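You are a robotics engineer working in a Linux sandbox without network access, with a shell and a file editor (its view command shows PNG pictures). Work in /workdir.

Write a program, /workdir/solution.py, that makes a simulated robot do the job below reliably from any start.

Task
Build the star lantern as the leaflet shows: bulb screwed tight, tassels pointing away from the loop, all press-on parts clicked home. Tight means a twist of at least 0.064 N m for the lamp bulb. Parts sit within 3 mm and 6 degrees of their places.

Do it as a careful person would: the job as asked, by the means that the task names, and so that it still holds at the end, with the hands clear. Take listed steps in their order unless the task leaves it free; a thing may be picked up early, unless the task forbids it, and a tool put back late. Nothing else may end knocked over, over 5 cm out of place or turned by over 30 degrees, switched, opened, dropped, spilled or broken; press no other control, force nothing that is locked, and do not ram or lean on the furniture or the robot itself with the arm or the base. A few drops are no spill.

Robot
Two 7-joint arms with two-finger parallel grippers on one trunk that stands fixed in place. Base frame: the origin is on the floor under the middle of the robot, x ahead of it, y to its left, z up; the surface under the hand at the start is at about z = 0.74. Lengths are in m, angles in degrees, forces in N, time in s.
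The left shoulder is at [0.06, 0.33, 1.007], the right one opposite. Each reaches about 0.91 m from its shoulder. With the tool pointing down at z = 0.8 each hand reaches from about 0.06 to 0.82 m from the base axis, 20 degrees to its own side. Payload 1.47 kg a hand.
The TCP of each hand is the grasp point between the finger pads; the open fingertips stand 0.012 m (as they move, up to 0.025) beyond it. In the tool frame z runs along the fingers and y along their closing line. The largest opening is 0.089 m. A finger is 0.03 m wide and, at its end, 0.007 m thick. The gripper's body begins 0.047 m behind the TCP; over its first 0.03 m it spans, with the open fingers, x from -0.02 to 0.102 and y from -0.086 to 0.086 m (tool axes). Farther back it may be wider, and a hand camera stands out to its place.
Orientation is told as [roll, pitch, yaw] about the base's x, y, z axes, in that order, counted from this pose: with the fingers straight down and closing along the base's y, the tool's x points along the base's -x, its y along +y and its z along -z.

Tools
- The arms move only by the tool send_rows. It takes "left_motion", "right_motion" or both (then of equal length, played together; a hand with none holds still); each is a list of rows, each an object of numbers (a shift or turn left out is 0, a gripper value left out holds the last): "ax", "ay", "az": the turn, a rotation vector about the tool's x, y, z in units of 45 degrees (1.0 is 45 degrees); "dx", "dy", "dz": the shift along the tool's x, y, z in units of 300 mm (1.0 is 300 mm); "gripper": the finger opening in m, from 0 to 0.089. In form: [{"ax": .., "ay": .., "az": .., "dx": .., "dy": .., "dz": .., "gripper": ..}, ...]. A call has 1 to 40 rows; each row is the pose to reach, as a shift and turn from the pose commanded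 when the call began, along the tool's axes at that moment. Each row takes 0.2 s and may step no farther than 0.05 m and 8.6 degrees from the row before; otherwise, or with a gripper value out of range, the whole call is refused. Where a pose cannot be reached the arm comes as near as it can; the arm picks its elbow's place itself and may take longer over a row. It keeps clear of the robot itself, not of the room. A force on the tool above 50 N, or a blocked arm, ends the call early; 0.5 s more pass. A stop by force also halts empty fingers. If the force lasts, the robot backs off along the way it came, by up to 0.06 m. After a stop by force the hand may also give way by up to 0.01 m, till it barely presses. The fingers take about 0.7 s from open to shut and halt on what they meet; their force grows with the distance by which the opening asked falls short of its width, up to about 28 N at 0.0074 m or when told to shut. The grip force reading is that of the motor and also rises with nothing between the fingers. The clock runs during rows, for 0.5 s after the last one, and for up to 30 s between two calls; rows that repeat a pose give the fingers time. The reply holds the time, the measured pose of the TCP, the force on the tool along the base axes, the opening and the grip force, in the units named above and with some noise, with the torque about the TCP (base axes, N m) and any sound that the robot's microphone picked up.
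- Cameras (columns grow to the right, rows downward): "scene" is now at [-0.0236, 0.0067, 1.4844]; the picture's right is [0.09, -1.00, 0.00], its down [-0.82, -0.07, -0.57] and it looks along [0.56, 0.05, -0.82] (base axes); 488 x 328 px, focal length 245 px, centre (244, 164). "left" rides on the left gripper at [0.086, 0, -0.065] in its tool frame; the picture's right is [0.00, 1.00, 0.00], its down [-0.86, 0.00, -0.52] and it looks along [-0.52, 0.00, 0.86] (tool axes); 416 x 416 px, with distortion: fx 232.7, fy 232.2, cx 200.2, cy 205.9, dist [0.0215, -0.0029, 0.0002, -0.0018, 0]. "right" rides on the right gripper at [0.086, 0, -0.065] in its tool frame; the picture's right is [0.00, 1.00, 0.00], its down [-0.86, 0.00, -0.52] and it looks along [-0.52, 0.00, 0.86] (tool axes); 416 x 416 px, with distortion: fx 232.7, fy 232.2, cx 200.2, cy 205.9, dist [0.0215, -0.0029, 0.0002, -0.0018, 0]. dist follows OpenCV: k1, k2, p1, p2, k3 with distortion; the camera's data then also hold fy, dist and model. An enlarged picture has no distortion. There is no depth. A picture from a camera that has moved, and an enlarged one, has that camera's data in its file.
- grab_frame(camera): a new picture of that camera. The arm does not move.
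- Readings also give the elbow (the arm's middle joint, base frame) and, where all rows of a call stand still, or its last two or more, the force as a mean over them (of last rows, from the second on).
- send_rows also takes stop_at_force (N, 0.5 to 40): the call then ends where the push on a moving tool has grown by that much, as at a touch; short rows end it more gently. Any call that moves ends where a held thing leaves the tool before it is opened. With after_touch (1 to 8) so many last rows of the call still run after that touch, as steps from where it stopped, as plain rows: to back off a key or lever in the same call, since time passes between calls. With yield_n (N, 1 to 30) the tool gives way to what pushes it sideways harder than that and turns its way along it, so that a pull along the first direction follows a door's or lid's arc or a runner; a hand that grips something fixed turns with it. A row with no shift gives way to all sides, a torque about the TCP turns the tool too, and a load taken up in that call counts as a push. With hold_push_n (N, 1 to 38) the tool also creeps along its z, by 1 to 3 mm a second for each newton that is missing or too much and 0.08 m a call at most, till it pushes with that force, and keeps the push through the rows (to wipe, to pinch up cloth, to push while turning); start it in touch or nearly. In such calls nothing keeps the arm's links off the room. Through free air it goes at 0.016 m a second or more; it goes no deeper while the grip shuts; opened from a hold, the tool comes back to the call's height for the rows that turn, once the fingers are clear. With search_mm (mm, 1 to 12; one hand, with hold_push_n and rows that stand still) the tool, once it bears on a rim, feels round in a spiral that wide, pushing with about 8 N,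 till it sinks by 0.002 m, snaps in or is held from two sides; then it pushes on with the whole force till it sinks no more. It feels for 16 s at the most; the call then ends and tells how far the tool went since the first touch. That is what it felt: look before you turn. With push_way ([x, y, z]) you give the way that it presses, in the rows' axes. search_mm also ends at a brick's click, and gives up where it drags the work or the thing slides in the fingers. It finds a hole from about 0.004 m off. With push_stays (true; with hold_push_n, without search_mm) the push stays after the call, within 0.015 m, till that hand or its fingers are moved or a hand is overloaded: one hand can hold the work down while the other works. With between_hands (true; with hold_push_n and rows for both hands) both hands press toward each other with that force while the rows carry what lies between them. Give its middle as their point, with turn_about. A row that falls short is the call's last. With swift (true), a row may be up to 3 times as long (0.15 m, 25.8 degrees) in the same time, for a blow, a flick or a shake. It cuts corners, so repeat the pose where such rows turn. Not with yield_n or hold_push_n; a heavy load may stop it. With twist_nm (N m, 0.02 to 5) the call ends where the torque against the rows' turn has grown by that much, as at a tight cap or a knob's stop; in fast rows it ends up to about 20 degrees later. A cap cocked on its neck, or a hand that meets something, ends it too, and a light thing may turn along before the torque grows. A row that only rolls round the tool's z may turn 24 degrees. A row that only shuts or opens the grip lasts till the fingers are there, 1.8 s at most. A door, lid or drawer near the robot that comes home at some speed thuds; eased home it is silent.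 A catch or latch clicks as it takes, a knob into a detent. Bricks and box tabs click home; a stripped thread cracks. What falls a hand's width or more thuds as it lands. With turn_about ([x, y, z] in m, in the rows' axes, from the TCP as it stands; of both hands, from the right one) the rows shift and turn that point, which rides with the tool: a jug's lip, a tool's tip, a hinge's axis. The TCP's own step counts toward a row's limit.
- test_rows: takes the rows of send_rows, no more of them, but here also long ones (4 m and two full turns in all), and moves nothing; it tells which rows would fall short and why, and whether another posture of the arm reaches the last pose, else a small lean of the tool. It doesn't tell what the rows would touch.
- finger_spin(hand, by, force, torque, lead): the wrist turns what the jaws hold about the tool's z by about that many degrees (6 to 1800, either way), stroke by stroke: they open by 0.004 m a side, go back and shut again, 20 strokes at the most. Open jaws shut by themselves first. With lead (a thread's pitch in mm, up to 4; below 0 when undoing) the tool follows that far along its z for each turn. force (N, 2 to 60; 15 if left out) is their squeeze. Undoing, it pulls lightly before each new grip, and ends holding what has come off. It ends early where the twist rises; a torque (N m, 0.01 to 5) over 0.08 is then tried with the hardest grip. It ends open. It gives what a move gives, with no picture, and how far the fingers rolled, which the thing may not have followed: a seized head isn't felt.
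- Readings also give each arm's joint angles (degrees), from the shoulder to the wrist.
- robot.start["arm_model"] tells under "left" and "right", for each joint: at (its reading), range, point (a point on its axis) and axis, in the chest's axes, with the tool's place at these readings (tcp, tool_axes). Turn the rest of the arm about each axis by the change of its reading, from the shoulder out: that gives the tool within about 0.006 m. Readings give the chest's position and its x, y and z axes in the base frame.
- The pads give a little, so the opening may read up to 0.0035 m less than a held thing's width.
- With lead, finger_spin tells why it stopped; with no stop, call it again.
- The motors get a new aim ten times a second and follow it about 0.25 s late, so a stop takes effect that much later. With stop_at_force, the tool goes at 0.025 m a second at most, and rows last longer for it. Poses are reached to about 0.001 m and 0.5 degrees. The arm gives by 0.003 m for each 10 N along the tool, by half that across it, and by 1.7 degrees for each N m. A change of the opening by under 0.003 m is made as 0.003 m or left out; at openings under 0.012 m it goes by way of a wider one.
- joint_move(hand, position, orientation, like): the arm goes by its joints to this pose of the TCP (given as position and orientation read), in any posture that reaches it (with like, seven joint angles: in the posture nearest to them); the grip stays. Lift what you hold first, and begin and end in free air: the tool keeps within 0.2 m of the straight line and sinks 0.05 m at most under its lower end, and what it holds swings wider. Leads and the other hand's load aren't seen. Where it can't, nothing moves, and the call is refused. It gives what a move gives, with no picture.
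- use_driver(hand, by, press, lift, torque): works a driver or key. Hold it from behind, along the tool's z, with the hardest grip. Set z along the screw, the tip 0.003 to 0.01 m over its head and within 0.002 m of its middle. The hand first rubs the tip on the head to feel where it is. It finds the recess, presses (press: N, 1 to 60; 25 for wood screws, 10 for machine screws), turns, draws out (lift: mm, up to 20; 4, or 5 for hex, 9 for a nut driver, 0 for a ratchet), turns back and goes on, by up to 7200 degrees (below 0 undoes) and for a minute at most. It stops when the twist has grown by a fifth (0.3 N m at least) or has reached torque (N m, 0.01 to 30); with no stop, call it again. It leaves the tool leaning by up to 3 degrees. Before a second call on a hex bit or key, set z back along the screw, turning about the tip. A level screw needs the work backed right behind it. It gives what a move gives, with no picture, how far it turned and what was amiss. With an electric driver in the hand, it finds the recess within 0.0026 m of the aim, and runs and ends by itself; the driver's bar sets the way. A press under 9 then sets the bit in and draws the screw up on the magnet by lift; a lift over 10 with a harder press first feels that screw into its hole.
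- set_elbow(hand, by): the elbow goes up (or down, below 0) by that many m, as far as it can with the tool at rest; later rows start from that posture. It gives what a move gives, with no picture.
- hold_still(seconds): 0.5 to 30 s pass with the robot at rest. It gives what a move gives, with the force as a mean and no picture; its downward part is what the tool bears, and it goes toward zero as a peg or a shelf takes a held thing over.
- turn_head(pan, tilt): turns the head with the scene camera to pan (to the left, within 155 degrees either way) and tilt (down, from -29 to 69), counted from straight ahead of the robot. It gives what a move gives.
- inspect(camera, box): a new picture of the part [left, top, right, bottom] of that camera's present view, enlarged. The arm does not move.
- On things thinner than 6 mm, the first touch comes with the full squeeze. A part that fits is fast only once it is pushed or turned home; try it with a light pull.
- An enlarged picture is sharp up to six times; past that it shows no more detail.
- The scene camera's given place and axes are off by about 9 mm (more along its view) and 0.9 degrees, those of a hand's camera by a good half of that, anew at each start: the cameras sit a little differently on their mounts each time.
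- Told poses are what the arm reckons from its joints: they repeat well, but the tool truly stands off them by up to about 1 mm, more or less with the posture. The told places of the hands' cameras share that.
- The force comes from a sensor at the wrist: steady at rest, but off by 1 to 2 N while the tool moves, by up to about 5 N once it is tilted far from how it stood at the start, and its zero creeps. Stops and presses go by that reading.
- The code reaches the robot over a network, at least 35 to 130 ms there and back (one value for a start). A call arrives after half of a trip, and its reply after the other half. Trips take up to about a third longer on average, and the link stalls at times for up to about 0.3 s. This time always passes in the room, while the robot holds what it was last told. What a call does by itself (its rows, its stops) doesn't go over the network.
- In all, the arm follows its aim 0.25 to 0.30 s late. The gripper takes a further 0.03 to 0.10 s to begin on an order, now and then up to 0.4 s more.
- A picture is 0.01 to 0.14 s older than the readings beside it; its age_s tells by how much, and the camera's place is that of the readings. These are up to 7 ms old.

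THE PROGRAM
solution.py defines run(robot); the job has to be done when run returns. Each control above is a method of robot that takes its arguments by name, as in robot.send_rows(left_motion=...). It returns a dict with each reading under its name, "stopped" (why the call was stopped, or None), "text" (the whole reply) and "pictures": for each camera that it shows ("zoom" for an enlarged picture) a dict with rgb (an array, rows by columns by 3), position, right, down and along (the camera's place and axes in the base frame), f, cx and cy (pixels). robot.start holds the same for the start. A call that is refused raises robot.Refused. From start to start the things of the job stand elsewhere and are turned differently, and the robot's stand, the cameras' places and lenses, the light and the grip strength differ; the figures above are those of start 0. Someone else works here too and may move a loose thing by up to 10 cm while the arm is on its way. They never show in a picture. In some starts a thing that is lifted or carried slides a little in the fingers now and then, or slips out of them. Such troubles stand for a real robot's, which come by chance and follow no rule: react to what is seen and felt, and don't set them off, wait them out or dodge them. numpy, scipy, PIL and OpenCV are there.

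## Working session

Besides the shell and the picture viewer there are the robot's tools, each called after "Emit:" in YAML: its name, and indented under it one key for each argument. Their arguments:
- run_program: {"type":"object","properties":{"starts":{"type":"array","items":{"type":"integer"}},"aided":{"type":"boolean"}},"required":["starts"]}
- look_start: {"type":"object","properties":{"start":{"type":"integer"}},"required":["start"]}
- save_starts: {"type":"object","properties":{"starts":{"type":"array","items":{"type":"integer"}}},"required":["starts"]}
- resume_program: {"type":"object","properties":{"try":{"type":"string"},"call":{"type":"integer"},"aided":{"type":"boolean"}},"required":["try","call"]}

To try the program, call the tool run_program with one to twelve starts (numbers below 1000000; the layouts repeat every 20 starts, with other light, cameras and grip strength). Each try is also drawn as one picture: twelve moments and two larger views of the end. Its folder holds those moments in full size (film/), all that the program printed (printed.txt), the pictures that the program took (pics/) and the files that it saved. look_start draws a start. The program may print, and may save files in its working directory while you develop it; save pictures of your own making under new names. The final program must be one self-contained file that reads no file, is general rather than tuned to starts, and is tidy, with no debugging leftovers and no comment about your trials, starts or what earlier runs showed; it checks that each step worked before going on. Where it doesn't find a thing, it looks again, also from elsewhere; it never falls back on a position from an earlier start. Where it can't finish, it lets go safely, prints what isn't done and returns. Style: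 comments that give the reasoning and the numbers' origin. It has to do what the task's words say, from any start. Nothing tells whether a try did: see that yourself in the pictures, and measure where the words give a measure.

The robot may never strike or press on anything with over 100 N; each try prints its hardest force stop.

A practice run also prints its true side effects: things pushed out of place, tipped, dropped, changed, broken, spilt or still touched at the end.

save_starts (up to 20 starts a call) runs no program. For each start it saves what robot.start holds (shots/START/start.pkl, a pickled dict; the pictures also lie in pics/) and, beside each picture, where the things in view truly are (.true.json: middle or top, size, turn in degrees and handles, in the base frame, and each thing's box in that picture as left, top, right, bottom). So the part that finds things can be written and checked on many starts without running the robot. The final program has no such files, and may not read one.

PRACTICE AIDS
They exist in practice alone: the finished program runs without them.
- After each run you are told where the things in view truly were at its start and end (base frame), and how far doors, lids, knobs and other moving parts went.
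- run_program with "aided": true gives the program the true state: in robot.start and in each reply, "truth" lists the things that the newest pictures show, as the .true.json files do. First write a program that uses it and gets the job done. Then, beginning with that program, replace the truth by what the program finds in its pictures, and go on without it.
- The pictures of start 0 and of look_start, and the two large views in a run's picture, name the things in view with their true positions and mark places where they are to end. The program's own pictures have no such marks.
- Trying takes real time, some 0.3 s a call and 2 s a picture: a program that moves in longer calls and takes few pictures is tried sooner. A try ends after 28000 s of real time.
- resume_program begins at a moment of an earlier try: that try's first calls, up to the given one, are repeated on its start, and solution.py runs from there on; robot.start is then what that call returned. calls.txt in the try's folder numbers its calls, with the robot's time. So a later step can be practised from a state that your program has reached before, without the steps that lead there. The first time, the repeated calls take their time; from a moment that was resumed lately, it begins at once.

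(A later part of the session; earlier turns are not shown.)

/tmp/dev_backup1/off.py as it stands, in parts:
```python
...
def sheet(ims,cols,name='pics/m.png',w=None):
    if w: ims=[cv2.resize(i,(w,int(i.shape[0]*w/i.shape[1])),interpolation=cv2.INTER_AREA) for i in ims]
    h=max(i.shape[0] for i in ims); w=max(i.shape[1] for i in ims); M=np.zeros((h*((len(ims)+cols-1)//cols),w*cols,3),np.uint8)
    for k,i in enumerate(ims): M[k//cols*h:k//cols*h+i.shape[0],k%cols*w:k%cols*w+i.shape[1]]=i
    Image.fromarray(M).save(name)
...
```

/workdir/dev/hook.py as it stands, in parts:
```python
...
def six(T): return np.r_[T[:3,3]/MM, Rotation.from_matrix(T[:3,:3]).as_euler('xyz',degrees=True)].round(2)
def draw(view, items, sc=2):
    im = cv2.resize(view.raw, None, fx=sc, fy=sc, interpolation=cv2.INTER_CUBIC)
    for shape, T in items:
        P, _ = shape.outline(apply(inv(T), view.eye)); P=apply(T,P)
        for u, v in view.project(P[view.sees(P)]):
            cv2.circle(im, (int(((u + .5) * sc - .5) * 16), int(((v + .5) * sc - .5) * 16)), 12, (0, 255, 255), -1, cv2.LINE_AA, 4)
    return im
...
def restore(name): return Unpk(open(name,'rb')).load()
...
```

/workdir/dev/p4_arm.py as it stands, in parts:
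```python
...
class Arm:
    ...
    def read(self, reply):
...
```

```bash
cd /workdir && sed -n 341,700p dev/p6_*.py
```

```text
        """The best way for this arm to take the thing, so that it can go to its place or be laid down better."""
        table, part = self.table, thing.part
        points, floor = table.obstacles(without=thing), thing.cloud[:, 2].min() + min(part.bare, 2 * MM)
        best, placings = Plan(np.inf), {}
        for cost, variant, frame, width, goal in self.grips(thing, direct):
            if cost >= best.cost:
                break
            grip = deepened(frame, width, [(thing.pose @ variant, floor), goal])
            if grip is None or BULK.distance(apply(inv(grip), part.shape.cloud)) < 5 * MM:
                continue
            T = thing.pose @ variant @ grip
            cost += self.room_cost(T, width + OPENING, points)
            if not direct:
                cost += self.room_cost(raised(goal[0] @ grip, table.height), width, points[:0])
            if cost >= best.cost:
                continue
            aside = T[:3, 1] * [1, 1, 0] * np.sign(T[:3, 1] @ (arm.shoulder - T[:3, 3]))
            lookout = pose(0.11 * Z + 0.05 * aside) @ T
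            cost, _, joints = self.choose(arm, [(cost + self.room_cost(lookout, 0.089, points), [lookout, T])])
            if direct and cost < best.cost:
                if id(frame) not in placings:
                    placings[id(frame)] = self.choose(arm, self.seatings(step, grip, width, points), joints)[0]
                cost += placings[id(frame)]
            if cost < best.cost:
                best = Plan(cost, arm, thing, variant @ grip, width, direct, lookout, joints)
        return best

    def best_plan(self, step):
        table, best = self.table, Plan(np.inf)
        # One that fell on the lantern is in the way. Else level ones go first, and of those the nearest.
        things = [thing for thing in table.known(step.part) if table.on_lantern(thing.middle)] or table.known(step.part)
        things.sort(key=lambda thing: norm(thing.middle - table.lantern[:3, 3]) - thing.pose[2, 2])
        for direct in (True, False):
            for thing in things:
                for arm in sorted(self.arms, key=lambda arm: norm(arm.shoulder - thing.middle)):
                    best = min(best, self.plan(arm, thing, step, direct), key=lambda plan: plan.cost)
                    if best.cost < 7:
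                        return best
            if best.cost < np.inf:
                return best
        self.lose_track(things[0])
        raise Trouble(f'no way to take a {step.part.name}')

    # ----- taking

    def lose_track(self, thing):
        """Strikes a thing off the list, so that it is searched for anew unless it gets fitted."""
        self.stock, self.trail = len(self.table.known(thing.part)), [thing.middle]
        self.table.loose.remove(thing)

    def holds_good(self, plan, before):
        """Whether a plan still suits its thing, which was thought to lie at before."""
        table, thing = self.table, plan.thing
        distance, angle = apart(before, thing.pose)
        room = table.clearance(thing.pose @ plan.grip, plan.width + OPENING, table.obstacles(without=thing))
        return thing in table.loose and distance < 0.02 and angle < 15 and room > -MM

    def approach(self, step):
        """Brings a hand close over a part for the step, looking twice on the way down. Returns the plan."""
        table, part = self.table, step.part
        for _ in range(5):
            self.free_hands()
            self.find(step)
            plan = self.best_plan(step)
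            arm, thing = plan.arm, plan.thing
            self.use(arm)
            arm.set_gap(plan.width + OPENING)
            self.travel(arm, plan.lookout, plan.joints)
            before, near = thing.pose, thing.middle
            self.stock, self.trail = len(table.known(part)), [near]
            reach = np.array([0.15, 0.15, 0]) if part is SLAT else np.array([0.1, 0.1, 0])
            wide = arm.look(np.array([near + reach * [x, y, 0] for x in (-1, 1) for y in (-1, 1)]))
            wide.blockers += table.assembly()
            table.review(wide, near - 1.4 * reach, near + 1.4 * reach)
            if thing in table.loose and part is not SLAT:
                table.identify(wide, thing)
            if not self.holds_good(plan, before):
                continue
            T = thing.pose @ plan.grip
            arm.slide(raised(T, 0.1))
            arm.slide(raised(T, thing.cloud[:, 2].max() + 0.02 - arm.lowest(T)))
            close = arm.look(grown(thing.cloud, 8 * MM))
            close.blockers += table.assembly()
            thing.pose, score = locate([wide, close], part, [thing.pose], 2 * MM)
            if score < 0.45:
                table.loose.remove(thing)
            elif self.holds_good(plan, before):
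                return plan
        raise Trouble(f'the {part.name} does not lie as it seemed')

    def take(self, step):
        plan = self.approach(step)
        arm, thing, part = plan.arm, plan.thing, step.part
        self.lose_track(thing)
        T = thing.pose @ plan.grip
        arm.slide(raised(T, thing.cloud[:, 2].max() + 5 * MM - arm.lowest(T)))
        if not arm.lower(T):
            if (arm.pose - T)[2, 3] > 3 * MM:
                raise Trouble(f'the fingers met something beside the {part.name}')
            arm.slide(raised(T, (arm.pose - T)[2, 3] + MM))  # they were on the table
        arm.set_gap(0)
        if abs(arm.gap - plan.width + 1.5 * MM) > 3.5 * MM:
            arm.set_gap(plan.width + OPENING)
            raise Trouble(f'the fingers missed the {part.name}')
        grip = inv(arm.pose) @ thing.pose
        grip[1, 3] = inv(plan.grip)[1, 3]  # the pads draw the part to the middle between them
        arm.held, arm.trail, self.origin = (part, grip), self.trail, thing.pose
        arm.slide(raised(arm.aim, 0.07))
        if not plan.direct:
            raise Trouble(f'the {part.name} has to be turned over first')
        return arm

    def lay_down(self, arm):
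        """Puts the held part down as upright as the grip allows, where a part lay at first and there is room."""
        (part, grip), points = arm.held, self.table.obstacles()
        back = self.origin @ inv(grip)
        options = [(30, [raised(back, 0.07), back])]
        for place in self.table.laid_out:
            if (place.part is SLAT) == (part is SLAT):
                spot = pose(np.r_[place.middle[:2], place.cloud[:, 2].min()]) @ turn(Z, heading(place.pose[:, 0]))
                crowding = 0.05 / (norm(points - place.middle, axis=1).min() + MM)
                for (cost, attitude), yaw in itertools.product(attitudes(part, inv(grip)), range(0, 360, 180 if part is SLAT else 45)):
                    T = spot @ turn(Z, yaw) @ attitude @ inv(grip)
                    cost += crowding + self.room_cost(raised(T, 4 * MM), arm.gap + RELEASE, points, arm.held)
                    options.append((cost, [raised(T, 0.07), T]))
        _, poses, joints = self.choose(arm, options)
        if poses is None:
            raise Trouble(f'no way to put the {part.name} down')
        self.travel(arm, poses[0], joints)
        arm.slide(raised(poses[1], 0.025))
        arm.lower(raised(poses[1], -4 * MM), 3)
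        arm.let_go()

    def free_hands(self):
        """Gets both hands empty, and clear of all that is on the table."""
        for arm in self.arms:
            arm.rise(self.table.height + 0.09)
            if arm.held:
                self.lay_down(arm)
                arm.rise(self.table.height + 0.09)

    # ----- fitting

    def measure_held(self, arm):
        """Finds how the part sits in the fingers: it may have slid or turned between the pads."""
        part, grip = arm.held
        expected = arm.pose @ grip
        view = arm.look(grown(apply(expected, part.shape.cloud), 10 * MM))
        T, score = settle([view], part.shape, expected, (3,) * 6, 0.85 if part is SLAT else 0.7)
        if score < 0.45:
            raise Trouble(f'the {part.name} is not seen in the fingers')
        # One view tells depth poorly, so the known height in the fingers counts unless the edges disagree.
        steady, steady_score = fit([view], part.shape, expected, (1.5, 1.5, 0.7, 1.5, 0.7, 2), arm.pose[:3, :3], 1.5 * MM, start=T)
        arm.held = part, inv(arm.pose) @ (steady if steady_score > score - 0.04 else T)
        return view

    def take_aim(self, arm, step):
        """Brings the held part over its place. Returns the tool's pose that seats it."""
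        part = step.part
        for _ in range(4):
            view = self.measure_held(arm)
            grip = arm.held[1]
            if part is not SLAT:
                view = arm.look()
            view.blockers = view.blockers + [(part.shape, arm.pose @ grip)]
            self.see_lantern(view)
            T = part.nearest(self.table.lantern @ step.seat, arm.pose @ grip) @ inv(grip)
            distance, angle = apart(self.hover(T, step), arm.aim)
            if distance < 0.015 and angle < 6:  # from farther off the errors would not drop out
                return T
            self.go_over(arm, step)
        raise Trouble(f'the {part.name} does not stay over its place')

    def go_over(self, arm, step):
        _, poses, joints = self.choose(arm, self.seatings(step, inv(arm.held[1]), arm.gap, self.table.obstacles()))
        if poses is None:
            raise Trouble(f'no way to the place of the {step.name}')
        self.travel(arm, poses[0], joints)

    def insert(self, arm, step):
        """Lowers the held part over its posts, peg or socket. Returns the force on the tool in free air.

        A part with one hole feels for it if it lands on the rim. A slat has to meet two posts at once:
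        after a miss it is measured anew, and then also tried a little to each side.
        """
        def entered():
            return self.link.snaps > snaps or (arm.pose - T)[2, 3] < min(step.entry - 2.5 * MM, 9 * MM)

        snaps = self.link.snaps
        for x, y in ((0, 0), (0, 0), (1, 0), (-1, 0), (0, 1), (0, -1), (2, 0), (-2, 0))[:8 if step.part is SLAT else 4]:
            self.go_over(arm, step)
            T = self.take_aim(arm, step)
            across = T[:3, 1] * [1, 1, 0]
            T = pose((x * np.cross(across, Z) + y * across) * MM) @ T
            arm.slide(raised(T, step.entry + 4 * MM))
            idle = arm.force
            arm.lower(raised(T, -2 * MM))
            if not entered() and step.part is not SLAT and (arm.pose - T)[2, 3] < step.entry + 3 * MM:
                arm.feel_for_hole()
            if entered():
                return idle
            arm.slide(self.hover(T, step))
        raise Trouble(f'the {step.name} does not go on')

    def place(self, arm, step):
        snaps = self.link.snaps
        try:
            idle = self.insert(arm, step)
            if step.part.crown and self.link.snaps == snaps:
                arm.bear_down(16, idle)  # more would push it through the fingers
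        except Trouble:
            if self.link.snaps == snaps:  # after a snap, lifting the part would lift the lantern
                raise
        arm.let_go()
        arm.slide(self.hover(arm.aim, step))

    def check(self, arm, step):
        """Makes sure that the part is on its posts, peg or socket. Returns its pose."""
        table, part, view = self.table, step.part, arm.look()
        self.see_lantern(view)
        seat = table.lantern @ step.seat
        view.blockers += table.assembly()
        if part is SLAT:  # its long edges would look much the same if it lay on top of a post
            ends = [fit([view], SLAT_END, seat @ spin, (0.5, 0.5, 1, 0.2, 0.2, 0.2), reach=1.5 * MM) for spin in part.turns()]
            T, score = seat, min(score for _, score in ends) + 0.15
        else:
            T, score = max((fit([view], part.shape, raised(seat, height), (0.4, 0.4, 2, 1, 1, 3)) for height in (0, 4 * MM)),
                           key=lambda result: result[1])
        if score < 0.5 or not table.in_place(step, T):
            raise Trouble(f'the {step.name} is not seen in its place')
        return T

    def press(self, step, thing):
        """Presses a part home with the fingertips. The task names up to 35 N for that."""
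        (height, gap), snaps = step.part.crown, self.link.snaps
        crown, points = apply(self.table.lantern @ step.seat, height * Z), self.table.obstacles(without=thing)
        options = []
        for yaw, lean in itertools.product(range(0, 360, 30), (0, 10, -10, 20, -20, 30, -30)):
            R = turn(Z, yaw) @ turn(Y, lean) @ DOWN
            T = pose(crown - apply(R, [-np.sign(lean) * PAD, 0, fingertip(gap)])) @ R
            options.append((abs(lean) / 8 + self.room_cost(raised(T, 2 * MM), gap, points), [raised(T, 0.04), raised(T, -0.015), T]))
        arm, (_, _, T) = self.go_handiest(options, gap)
        idle = arm.force
        arm.slide(raised(T, 0.014))
        arm.lower(raised(T, -3 * MM))
        arm.bear_down(42, idle)
        arm.slide(self.hover(T, step))
        if self.link.snaps == snaps:
            raise Trouble(f'the {step.name} did not snap home')

    def screw(self, step):
        """Takes the standing bulb from above and turns it until the twist rises."""
        def grip(axes):  # the pads cover the globe's straight part when the fingertips are 29 mm above the seat
            return pose(apply(self.table.lantern @ step.seat, (29 * MM + fingertip(width)) * Z), axes[:3, :3])

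        width = BULB.holds[0].width
        poses = [grip(turn(Z, yaw) @ DOWN) for yaw in range(0, 360, 30)]
        arm, _ = self.go_handiest([(0, [raised(T, 0.05), T]) for T in poses], width + 16 * MM)
        self.see_lantern(arm.look())
        T = grip(arm.aim)
        arm.slide(raised(T, 0.03))
        if not arm.lower(T):
            raise Trouble('the fingers met the bulb')
        for _ in range(5):
            # The task asks for 0.064 N m; at about 0.13 N m the lantern would turn on its mat. The pitch is 2.5 mm.
            arm.read(self.link.call('finger_spin', hand=arm.name, by=360, force=20, torque=0.075, lead=2.5))
            arm.aim = arm.pose
            if 'twist' in (arm.stopped or ''):
                break
        else:
            raise Trouble('the bulb does not get tight')
        arm.set_gap(width + 12 * MM)
        arm.slide(raised(arm.aim, 0.06))
        if apart(self.check(arm, step), self.table.lantern @ step.seat)[0] > 2.5 * MM:
            raise Trouble('the bulb got tight before it was down')

    def fit_part(self, step, snaps):
        """One attempt at a step, from whatever state the last one left; snaps is their count before the first."""
        table = self.table
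        self.free_hands()
        if table.doubtful:
            self.spot_lantern()
            table.doubtful = False
        self.find(step)
        thing = next((thing for thing in table.known(step.part) if table.in_place(step, thing.pose)), None)
        if thing is None:
            arm = self.take(step)
            self.place(arm, step)
            thing = Thing(step.part, self.check(arm, step))
            table.loose.append(thing)
        try:
            if step.part is BULB:
                self.screw(step)
            elif step.part.crown and self.link.snaps == snaps:
                self.press(step, thing)
        finally:
            self.lose_track(thing)
        table.fitted.append(step)
        self.stock, self.trail = 1, []

    def withdraw(self):
        self.free_hands()
        for arm in self.arms:
            self.park(arm)


def persist(name, tries, action, *arguments):
    """Repeats an action until it has gone well. Returns whether it has."""
    for _ in range(tries):
        try:
            action(*arguments)
            return True
        except Trouble as trouble:
            print(f'{name}: {trouble}')
    return False


def run(robot):
    job = Job(robot)
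    if persist('looking about', 3, job.prepare):
        for step in STEPS:
            if not persist(step.name, 10, job.fit_part, step, job.link.snaps):
                break
    persist('withdrawing', 3, job.withdraw)
    undone = [step.name for step in STEPS if step not in job.table.fitted]
    print('Not done: ' + ', '.join(undone) if undone else 'The lantern is built.')
```

```bash
cd /workdir && cat dev/hook.py dev/inj.py dev/cfg.py dev/build.py dev/ed.py dev/off.py dev/sum.py
```

```text
# ======================= dev harness =======================
import pickle, time, os, traceback
from PIL import Image
np.set_printoptions(precision=2, suppress=True, linewidth=200)
class Spy:
    def __init__(s, r, n=0): s._r=r; s.n=n; s.start=r.start; s.Refused=r.Refused; s.truth={}; s.clock=0; s.last=None
    def __getattr__(s, name):
        f=getattr(s._r,name)
        def g(**kw):
            s.n+=1; rep=f(**kw); s.last=rep; s.clock=rep.get('clock',s.clock)
            if 'truth' in rep and name in('inspect','grab_frame'): s.truth=rep['truth']
            if name=='inspect':
                p=rep['pictures']['zoom']; s.pic=(s.n,kw['camera'],p)
            extra=[l for l in rep['text'].split('\n') if l.startswith('heard')]
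            if name in('send_rows','finger_spin','joint_move'):
                h=kw.get('hand') or ('left' if 'left_motion' in kw else 'right')
                open('calls.log','a').write(f"{s.n} {s.clock:.1f} {name} {h} {np.array(rep[h+'_position'])*1000} {rep[h+'_orientation']} F{rep[h+'_wrist_force']} T{rep[h+'_torque']} gap {rep[h+'_finger_gap']} {kw.get('stop_at_force','')} {(rep['stopped'] or '')[:170]} {rep['text'][:400]*('search_mm' in kw)!r} {extra or ''} {rep.get('fingers rolled','')}\n")
            if extra: log('   ',*extra)
            return rep
        return g
def log(*a): open('log.txt','a').write(f'[{SPY.n} {SPY.clock:.0f}s] '+' '.join(map(str,a))+'\n')
def six(T): return np.r_[T[:3,3]/MM, Rotation.from_matrix(T[:3,:3]).as_euler('xyz',degrees=True)].round(2)
def draw(view, items, sc=2):
    im = cv2.resize(view.raw, None, fx=sc, fy=sc, interpolation=cv2.INTER_CUBIC)
    for shape, T in items:
        P, _ = shape.outline(apply(inv(T), view.eye)); P=apply(T,P)
        for u, v in view.project(P[view.sees(P)]):
            cv2.circle(im, (int(((u + .5) * sc - .5) * 16), int(((v + .5) * sc - .5) * 16)), 12, (0, 255, 255), -1, cv2.LINE_AA, 4)
    return im
SHARED={'FITTINGS':FITTINGS,'BACK':BACK,'HOLE':HOLE,'SLAT_END':SLAT_END,'BODY':BODY,'PRINT':PRINT,**{p.name:p for p in PARTS},**{p.name+'.shape':p.shape for p in PARTS},**{'step '+s.name:s for s in STEPS}}
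CLASSES={c.__name__:c for c in (Job,Link,Arm,Chain,Camera,View,Table,Thing,Shape,Plan)}
class Pk(pickle.Pickler):
    def persistent_id(s,o):
        if isinstance(o,Spy): return 'robot'
        if isinstance(o,type) and CLASSES.get(o.__name__) is o: return 'class '+o.__name__
        if isinstance(o,(Shape,Part,Step,Print)):
            for k,v in SHARED.items():
                if v is o: return k
    def reducer_override(s,o):
        if type(o).__name__ in CLASSES and not isinstance(o,type): return object.__new__,(type(o),),o.__dict__
        return NotImplemented
class Unpk(pickle.Unpickler):
    def persistent_load(s,k): return globals().get('SPY') if k=='robot' else CLASSES[k[6:]] if k.startswith('class ') else SHARED[k]
def save(o,name):
    with open(name,'wb') as f: Pk(f).dump(o)
def restore(name): return Unpk(open(name,'rb')).load()
def wrap(cls,name,after=None,before=None):
    f=getattr(cls,name)
    def g(self,*a,**k):
        c=before(self,*a,**k) if before else None
        r=f(self,*a,**k)
        if after: after(self,r,c,*a,**k)
        return r
    setattr(cls,name,g)
def instrument():
    global fit
    of=fit; LAST=[]
    def fit(views,model,T,*a,**k):
        r=of(views,model,T,*a,**k); LAST.append((views,model,T,r)); return r
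    def shot(tag,view,items):
        save((view,items),f'v{SPY.n:03d}_{tag}.pkl')
    def plan_done(j,p,c,step):
        log('plan',step.name,p.arm.name,'' if p.direct else 'TURN',f'cost {p.cost:.1f} at',six(p.thing.pose).round(),'grip',six(p.grip@DOWN).round(),f'tilt {tilt(p.thing.pose@p.grip):.0f} cpu {time.time()-c:.1f}')
    wrap(Job,'best_plan',plan_done,lambda j,s:time.time())
    def held(j,r,c,arm):
        T=arm.pose@arm.held[1]; L=[x[3][1] for x in LAST if x[0][0] is r]; log(f'held {max(L[1::2]):.2f}/{L[-1]:.2f} n={len(L)//2} change',six(inv(c)@arm.held[1]),'gap',arm.gap); shot('held',r,[(arm.held[0].shape,T)])
    wrap(Job,'measure_held',held,lambda j,arm:arm.held[1])
    def lant(j,r,c,view):
        sc=[x[3][1] for x in LAST if x[1] is PRINT][-1]; log(f'lantern {sc:.2f} change',six(inv(c)@j.table.lantern)); LAST.clear()
    wrap(Job,'see_lantern',lant,lambda j,view:j.table.lantern)
    def chk(j,r,c,arm,step):
        log(f'check {step.name}',*(f'{x[3][1]:.2f}' for x in LAST[-2:]),six(inv(j.table.lantern@step.seat)@r)); shot('check',LAST[-1][0][0],[(x[1],x[3][0]) for x in LAST[-2:]])
    wrap(Job,'check',chk)
    def fallen(t,r,c,part,views,spot,reach,hints=None):
        log('hunt',part.name,(spot/MM).round(),len(views),'views ->',six(r[0].pose).round(),'in place' if t.in_place(SPY.step,r[0].pose) else '',f'best {r[1]:.2f} cpu {time.time()-c:.1f}')
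        save((t,part,views,spot,reach,hints,r),f'h{SPY.n:03d}.pkl')
    wrap(Table,'find_fallen',fallen,lambda t,*a:time.time())
    wrap(Arm,'feel_for_hole',lambda a,r,c:log('search',*((a.pose-c[0])[:3,3]/MM).round(1),f'F{a.force[2]:.0f} {SPY.clock-c[1]:.0f}s',(a.stopped or '')[:90]),lambda a:(a.pose,SPY.clock))
    wrap(Job,'lay_down',lambda j,r,c,arm:log('laid',six(arm.pose@c).round(),f'tilt {tilt(arm.pose):.0f}'),lambda j,arm:arm.held[1])
    def low(arm,r,c,T,force=4): log('  lower',r,'short by',(arm.pose-T)[:3,3]/MM,'F',arm.force)
    wrap(Arm,'lower',low)
    def bear(arm,r,c,limit,idle): log('  bear',limit,'went',(arm.pose-c)[:3,3]/MM,'F',arm.force)
    wrap(Arm,'bear_down',bear,lambda arm,*a:arm.pose)
    wrap(Table,'gather',lambda t,r,c,*a:(log('gathered',[(x.part.name,(x.middle*1000).round().tolist()) for x in t.loose if x not in c],'missing',[p.name for p in PARTS if t.missing(p)>0]) if any(x not in c for x in t.loose) else None),lambda t,*a:list(t.loose))
    oi=Trouble.__init__
    def ti(self,*a):
        log('TROUBLE',*a,traceback.extract_stack()[-2].name,*(f'{x[3][1]:.2f}' for x in LAST[-3:])); oi(self,*a)
        if LAST: shot('trouble',LAST[-1][0][-1],[(LAST[-1][1],LAST[-1][3][0])])
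    Trouble.__init__=ti
    def start(j,step,snaps):
        log('=====',step.name,f'real {time.time()-T0:.0f}'); save(j,f'job{SPY.n:03d}.pkl'); SPY.step=step
    wrap(Job,'fit_part',None,start)
    for f in EXTRA: f()
    wrap(Job,'prepare',lambda j,r,c:log('prepared',six(j.table.lantern),[six(a.camera.mount) for a in j.arms]))
def final(robot):
    t=robot.grab_frame(camera='scene').get('truth')
    if not t: return
    back=[x for x in t if x['name']=='lantern back'][0]; L=pose(back['centre'])@turn(Z,back['yaw']+90)@pose((-.011,0,-.016))
    names={'star slat':SLAT,'rosette':ROSETTE,'tassel':TASSEL,'centre star':STAR,'lamp shade':SHADE,'lamp bulb':BULB,'spacer bead':BEAD}
    out=[]
    for st in STEPS:
        c=apply(L@st.seat,st.part.shape.middle); xs=[x for x in t if names.get(x['name']) is st.part]
        if not xs: out.append(f'{st.name}:unseen'); continue
        x=min(xs,key=lambda x:norm(x['centre']-c)); d=(x['centre']-c)/MM
        yaw=(x['yaw']-back['yaw']+{SLAT:-90-heading(st.seat[:,0])}.get(st.part,0)); p={SLAT:180,STAR:72,ROSETTE:30,TASSEL:360}.get(st.part)
        out.append(f"{st.name}:{d.round().astype(int).tolist()}"+(f"y{(yaw+p/2)%p-p/2:.0f}" if p else '')+(f"t{x['tilt']}" if x['tilt'] else ''))
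    log('FINAL',' '.join(out).replace(', ',','))
_run=run
RESUME=None; EXTRA=[]
def run(robot):
    global SPY,T0
    T0=time.time(); SPY=Spy(robot); instrument()
    try:
        if RESUME:
            SPY.n=int(RESUME.split('job')[-1][:-4]); job=restore(RESUME)
            Job.__new__=lambda cls,*a:job; Job.__init__=lambda *a:None; Job.prepare=lambda self:None
            ofp=Job.fit_part; Job.fit_part=lambda j,step,n:None if step in j.table.fitted else ofp(j,step,n)
        _run(SPY)
    except Exception: log(traceback.format_exc()[-900:]); print('EXC')
    final(robot)
    log('end',f'real {time.time()-T0:.0f}')
# dev only: provoked misses and drops, to practise the recovery
def inject():
    rng=np.random.default_rng(int(abs(SPY.start['left_position'][0])*1e6)+SPY.start['pictures']['scene']['rgb'].sum()%1000); done=set()
    ota=Job.take_aim
    def take_aim(j,arm,step):
        T=ota(j,arm,step)
        if step not in done and step.part is not SLAT and rng.random()<P_OFF:
            done.add(step); d=polar(rng.uniform(1,2.2),rng.uniform(0,360)); log('INJECT off',d.round(1)[:2]); T=pose(d*MM)@T
        return T
    Job.take_aim=take_aim
    ogo=Job.go_over; dropped=set()
    def go_over(j,arm,step):
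        first=step not in dropped; dropped.add(step)
        if not(first and rng.random()<P_DROP.get(step.part.name,P_DROP['*'])): return ogo(j,arm,step)
        q0=arm.joints.copy(); u=min(1,rng.uniform(0.1,1.4))
        _,poses,q1=j.choose(arm,j.seatings(step,inv(arm.held[1]),arm.gap,j.table.obstacles()))
        q=q0+(q1-q0)*u; T=arm.chain.forward(q)[0]
        if u==1 or T[0,3]<0.33 or T[0,3]>0.68: ogo(j,arm,step)
        else:
            try: j.travel(arm,T,q)
            except Trouble: ogo(j,arm,step)
        log('INJECT drop',(arm.pose[:3,3]/MM).round()); arm.send([arm.aim]*3,min(.089,arm.gap+.014)); arm.send([arm.aim],0)
    Job.go_over=go_over
EXTRA.append(inject)
P_OFF=0.8; P_DROP={'*':0}
import sys,glob
src=''.join(open(f).read() for f in sorted(glob.glob('/workdir/dev/p[0-9]_*.py')))
for h in sys.argv[1:]:
    if h.endswith('.pkl'): src+=f'\nRESUME="/workdir/{h}"\n'
    else: src+='\n\n'+open(f'/workdir/dev/{h}.py').read()
open('/workdir/solution.py','w').write(src)
compile(src,'solution.py','exec')
def sub(f,a,b):
    f='/workdir/dev/'+f; s=open(f).read(); assert s.count(a)==1,(f,a[:60],s.count(a)); open(f,'w').write(s.replace(a,b))
def between(f,a,b,new):
    f='/workdir/dev/'+f; s=open(f).read(); assert s.count(a)==1,(f,a,s.count(a)); i=s.index(a); j=s.index(b,i+1); open(f,'w').write(s[:i]+new+s[j:])
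P1,P2,P3,P4,P5,P6,H='p1_geom.py p2_model.py p3_vision.py p4_arm.py p5_world.py p6_job.py hook.py'.split()
import glob,pickle,time,sys
exec(''.join(open(f).read() for f in sorted(glob.glob('/workdir/dev/p[0-9]_*.py')))); exec(open('/workdir/dev/hook.py').read())
class Cam: pass
def load(f):
    d=pickle.load(open(f,'rb')); c=Cam(); c.name=d['cam']; c.mount=d['mount']; c.white=d['white']; v=View(d['pic'],c)
    if d.get('tool') is not None: v.blockers=[(fingers(round(d['gap']/MM)),d['tool']),(BODY,d['tool'])]
    return v,d
def sheet(ims,cols,name='pics/m.png',w=None):
    if w: ims=[cv2.resize(i,(w,int(i.shape[0]*w/i.shape[1])),interpolation=cv2.INTER_AREA) for i in ims]
    h=max(i.shape[0] for i in ims); w=max(i.shape[1] for i in ims); M=np.zeros((h*((len(ims)+cols-1)//cols),w*cols,3),np.uint8)
    for k,i in enumerate(ims): M[k//cols*h:k//cols*h+i.shape[0],k%cols*w:k%cols*w+i.shape[1]]=i
    Image.fromarray(M).save(name)
def label(im,t): im=im.copy(); cv2.putText(im,t,(4,16),0,0.5,(0,0,0),3); cv2.putText(im,t,(4,16),0,0.5,(255,255,255),1); return im
NAMES={'star slat':SLAT,'rosette':ROSETTE,'tassel':TASSEL,'centre star':STAR,'lamp shade':SHADE,'lamp bulb':BULB,'spacer bead':BEAD}
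PAL={'red':(255,0,0),'orange':(255,140,0),'yellow':(255,255,0),'green':(0,200,0),'blue':(0,80,255),'magenta':(255,0,255),'white':(255,255,255),'brown':(110,60,20)}
# python dev/sum.py RUN... : one line per attempt
import sys,re
for r in sys.argv[1:]:
    print('##',r); line=''
    for l in open(f'/workdir/runs/{r}/log.txt'):
        m=re.match(r'\[(\d+) (\d+)s\] +(.*)',l)
        if not m: print(l.rstrip()); continue
        n,t,s=m.groups(); w=s.split(); num=lambda x:[float(v) for v in re.findall(r'-?\d+\.?\d*',x)]
        if w[0]=='=====': print(line); line=f"{n} {s[6:s.index(' real')]}:"
        elif w[0]=='plan': g=num(s[s.index('grip'):]); line+=f" {'L' if ' left ' in s else 'R'}{'TURN' if 'TURN' in s else ''}(ln{g[4]:.0f},t{g[6]:.0f})"
        elif w[0]=='held': c=num(s[s.index('change'):]); line+=f" h{w[1][1:4]}"+(f"~{max(map(abs,c[:3])):.0f}mm/{max(map(abs,c[3:6])):.0f}" if max(map(abs,c[:6]))>2.5 else '')
        elif w[0]=='lower' and w[1]=='False': line+=f" v{num(s)[2]:.1f}"
        elif w[0]=='check': c=num(s[s.index(' 0.'):]); line+=f" ok{c[0]:.2f}/{c[1]:.2f}".replace('0.','.')+(f"z{c[4]:.1f}" if 'slat' not in s else '')
        elif w[0]=='heard:': line+=' *'+' '.join(w[1:])
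        elif w[0]=='bear': line+=f" b{w[1]}"
        elif w[0]=='search': line+=' S('+' '.join(w[1:])+')'
        elif w[0]=='lantern' and (float(w[1])<.7 or max(map(abs,num(s)[1:]))>3): line+=f" LANT{w[1]}/{max(map(abs,num(s)[1:])):.0f}"
        elif w[0]=='TROUBLE': line+=' !!'+' '.join(x for x in w[1:] if not x[0].isdigit() or '.' not in x)[:70]
        elif w[0]=='hunt': line+=' hunt('+(' '.join(f'{v:.0f}' for v in num(s[s.index('->'):s.index('best')])))+(' IN' if 'in place' in s else '')+' '+s[s.index('best')+5:][:4]+')'
        elif w[0]=='laid': line+=' laid'+str([int(v) for v in num(s)]).replace(', ',' ')
        elif w[0]=='gathered': line+=' G'+str(len(re.findall(r"\('",s)))+s[s.index('missing')+7:].replace("'",'').replace(' ','').replace('[]','')
        elif w[0] in('FINAL','end','Traceback','INJECT'): line+=('\n' if w[0]!='INJECT' else ' ')+s
    print(line)
```

```bash
cd /workdir && python dev/sum.py 033_start3 | cut -c1-260 | tail -40; ls runs/033_start3 | head -20; ls runs/033_start3 | wc -l; df -h /workdir | tail -1
```

```text
## 033_start3
 G15[rosette] G1
45 bulb: R(ln64,t26) h.91 INJECT off [ 1.7 -0.8] v17.0 S(0.2 -0.6 -9.7 F-0 2s stopped in row 3 (right hand): it sank and bears again, or is held from two sides; the com) ok.79/.86z6.2 ok.87/.84z-0.7
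75 shade: R(ln64,t31) h.88 INJECT off [-1.6  0.3] v8.9 S(-0.3 0.1 -0.4 F10 17s) h.88 v9.2 S(0.8 -0.1 -5.3 F1 3s stopped in row 3 (right hand): it sank and bears again, or is held from two sides; the com) b16 ok.87/.86z-0.8 v5.8 *snap b42
120 slat 1: L(ln0,t0) h.81 ok.60/.65
139 slat 2: L(ln-8,t8) h.85 v1.6 ok.82/.73
156 slat 3: L(ln-8,t9) h.85 ok.73/.74
175 slat 4: L(ln-8,t8) h.82~22mm/3 !!no way to the place of the slat 4 go_over
187 slat 4: v4.4 laid[435 219 754 0 0 0 6] hunt(413 219 754 -1 0 0 0.76) hunt(413 219 754 1 -0 -180 0.77) L(ln-8,t8) h.83 ok.71/.72
222 bead: R(ln-24,t24) h.87~3mm/1 INJECT off [1.5 0.3] v36.4 S(-3.1 2.4 -33.6 F0 7s stopped in row 3 (right hand): it sank and bears again, or is held from two sides; the com) ok.82/.83z1.3
245 slat 5: !!no way to take a slat best_plan
245 slat 5: hunt(395 373 753 41 4 166 0.80) L(ln0,t42) L(ln-8,t6) L(ln0,t45) L(ln-8,t8) !!no way to take a slat best_plan
262 slat 5: hunt(395 373 753 44 3 166 0.80) L(ln0,t44) L(ln-8,t5) L(ln0,t45) L(ln-8,t6) L(ln0,t45) !!the fingers missed the slat take
287 slat 5: hunt(395 374 752 -36 -3 -21 0.78) hunt(395 374 752 -30 -4 -21 0.73) L(ln0,t31) L(ln-8,t5) L(ln0,t26) L(ln-8,t8) !!no way to take a slat best_plan
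310 slat 5: hunt(395 374 751 -30 -3 -20 0.75) hunt(395 374 752 -30 -3 -20 0.78) L(ln0,t30) L(ln-8,t5) L(ln0,t36) L(ln-8,t4) L(ln0,t36) !!the slat does not lie as it seemed approach
334 slat 5: L(ln-8,t9) !!no way to take a slat best_plan
336 slat 5: hunt(395 375 752 -30 -4 -20 0.71) hunt(395 375 751 -30 -3 -20 0.78) L(ln0,t30) L(ln-8,t5) L(ln0,t27) L(ln0,t39) L(ln-8,t7) !!the slat does not lie as it seemed approach
360 slat 5: !!no way to take a slat best_plan
360 slat 5: hunt(395 374 751 -31 -3 -20 0.77) hunt(395 374 752 -30 -3 -20 0.69) L(ln0,t30) L(ln-8,t5) L(ln0,t25) L(ln-8,t8) L(ln0,t36) !!the slat does not lie as it seemed approach
384 slat 5: L(ln0,t4) !!no way to take a slat best_plan
FINAL bulb:[0,-1,0] shade:[0,-1,1] slat 1:[0,0,0]y0 slat 2:[0,0,0]y0 slat 3:[0,-1,0]y1 slat 4:[0,-1,0]y0 bead:[1,-1,0] slat 5:[41,-20,-12]y73 rosette 1:[-46,-158,-42]y13 rosette 2:[-272,-207,-22]y10 rosette 3:[-110,-33,-28]y10 rosette 4:[-146,-266,-36]y13 rose
end real 1074
calls.log
calls.txt
film
film.png
h199.pkl
h205.pkl
h253.pkl
h269.pkl
h295.pkl
h301.pkl
h317.pkl
h323.pkl
h343.pkl
h349.pkl
h367.pkl
h373.pkl
job045.pkl
job075.pkl
job120.pkl
job139.pkl
62
/dev/vda        252G  3.9G   78G   5% /
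```

```bash
cd /workdir && python dev/build.py && cat > dev/t5.py <<'EOF'
exec(open('/workdir/dev/off.py').read())
import sys
t,part,views,spot,reach,seat,r=restore(sys.argv[1])
print(six(r[0].pose),r[1])
sheet([draw(v,[(part.shape,r[0].pose)],1) for v in views],3)
EOF
python dev/t5.py runs/033_start3/h253.pkl
```

```text
[394.63 373.09 753.37  41.49   3.57 165.62] 0.8042809439236767
```

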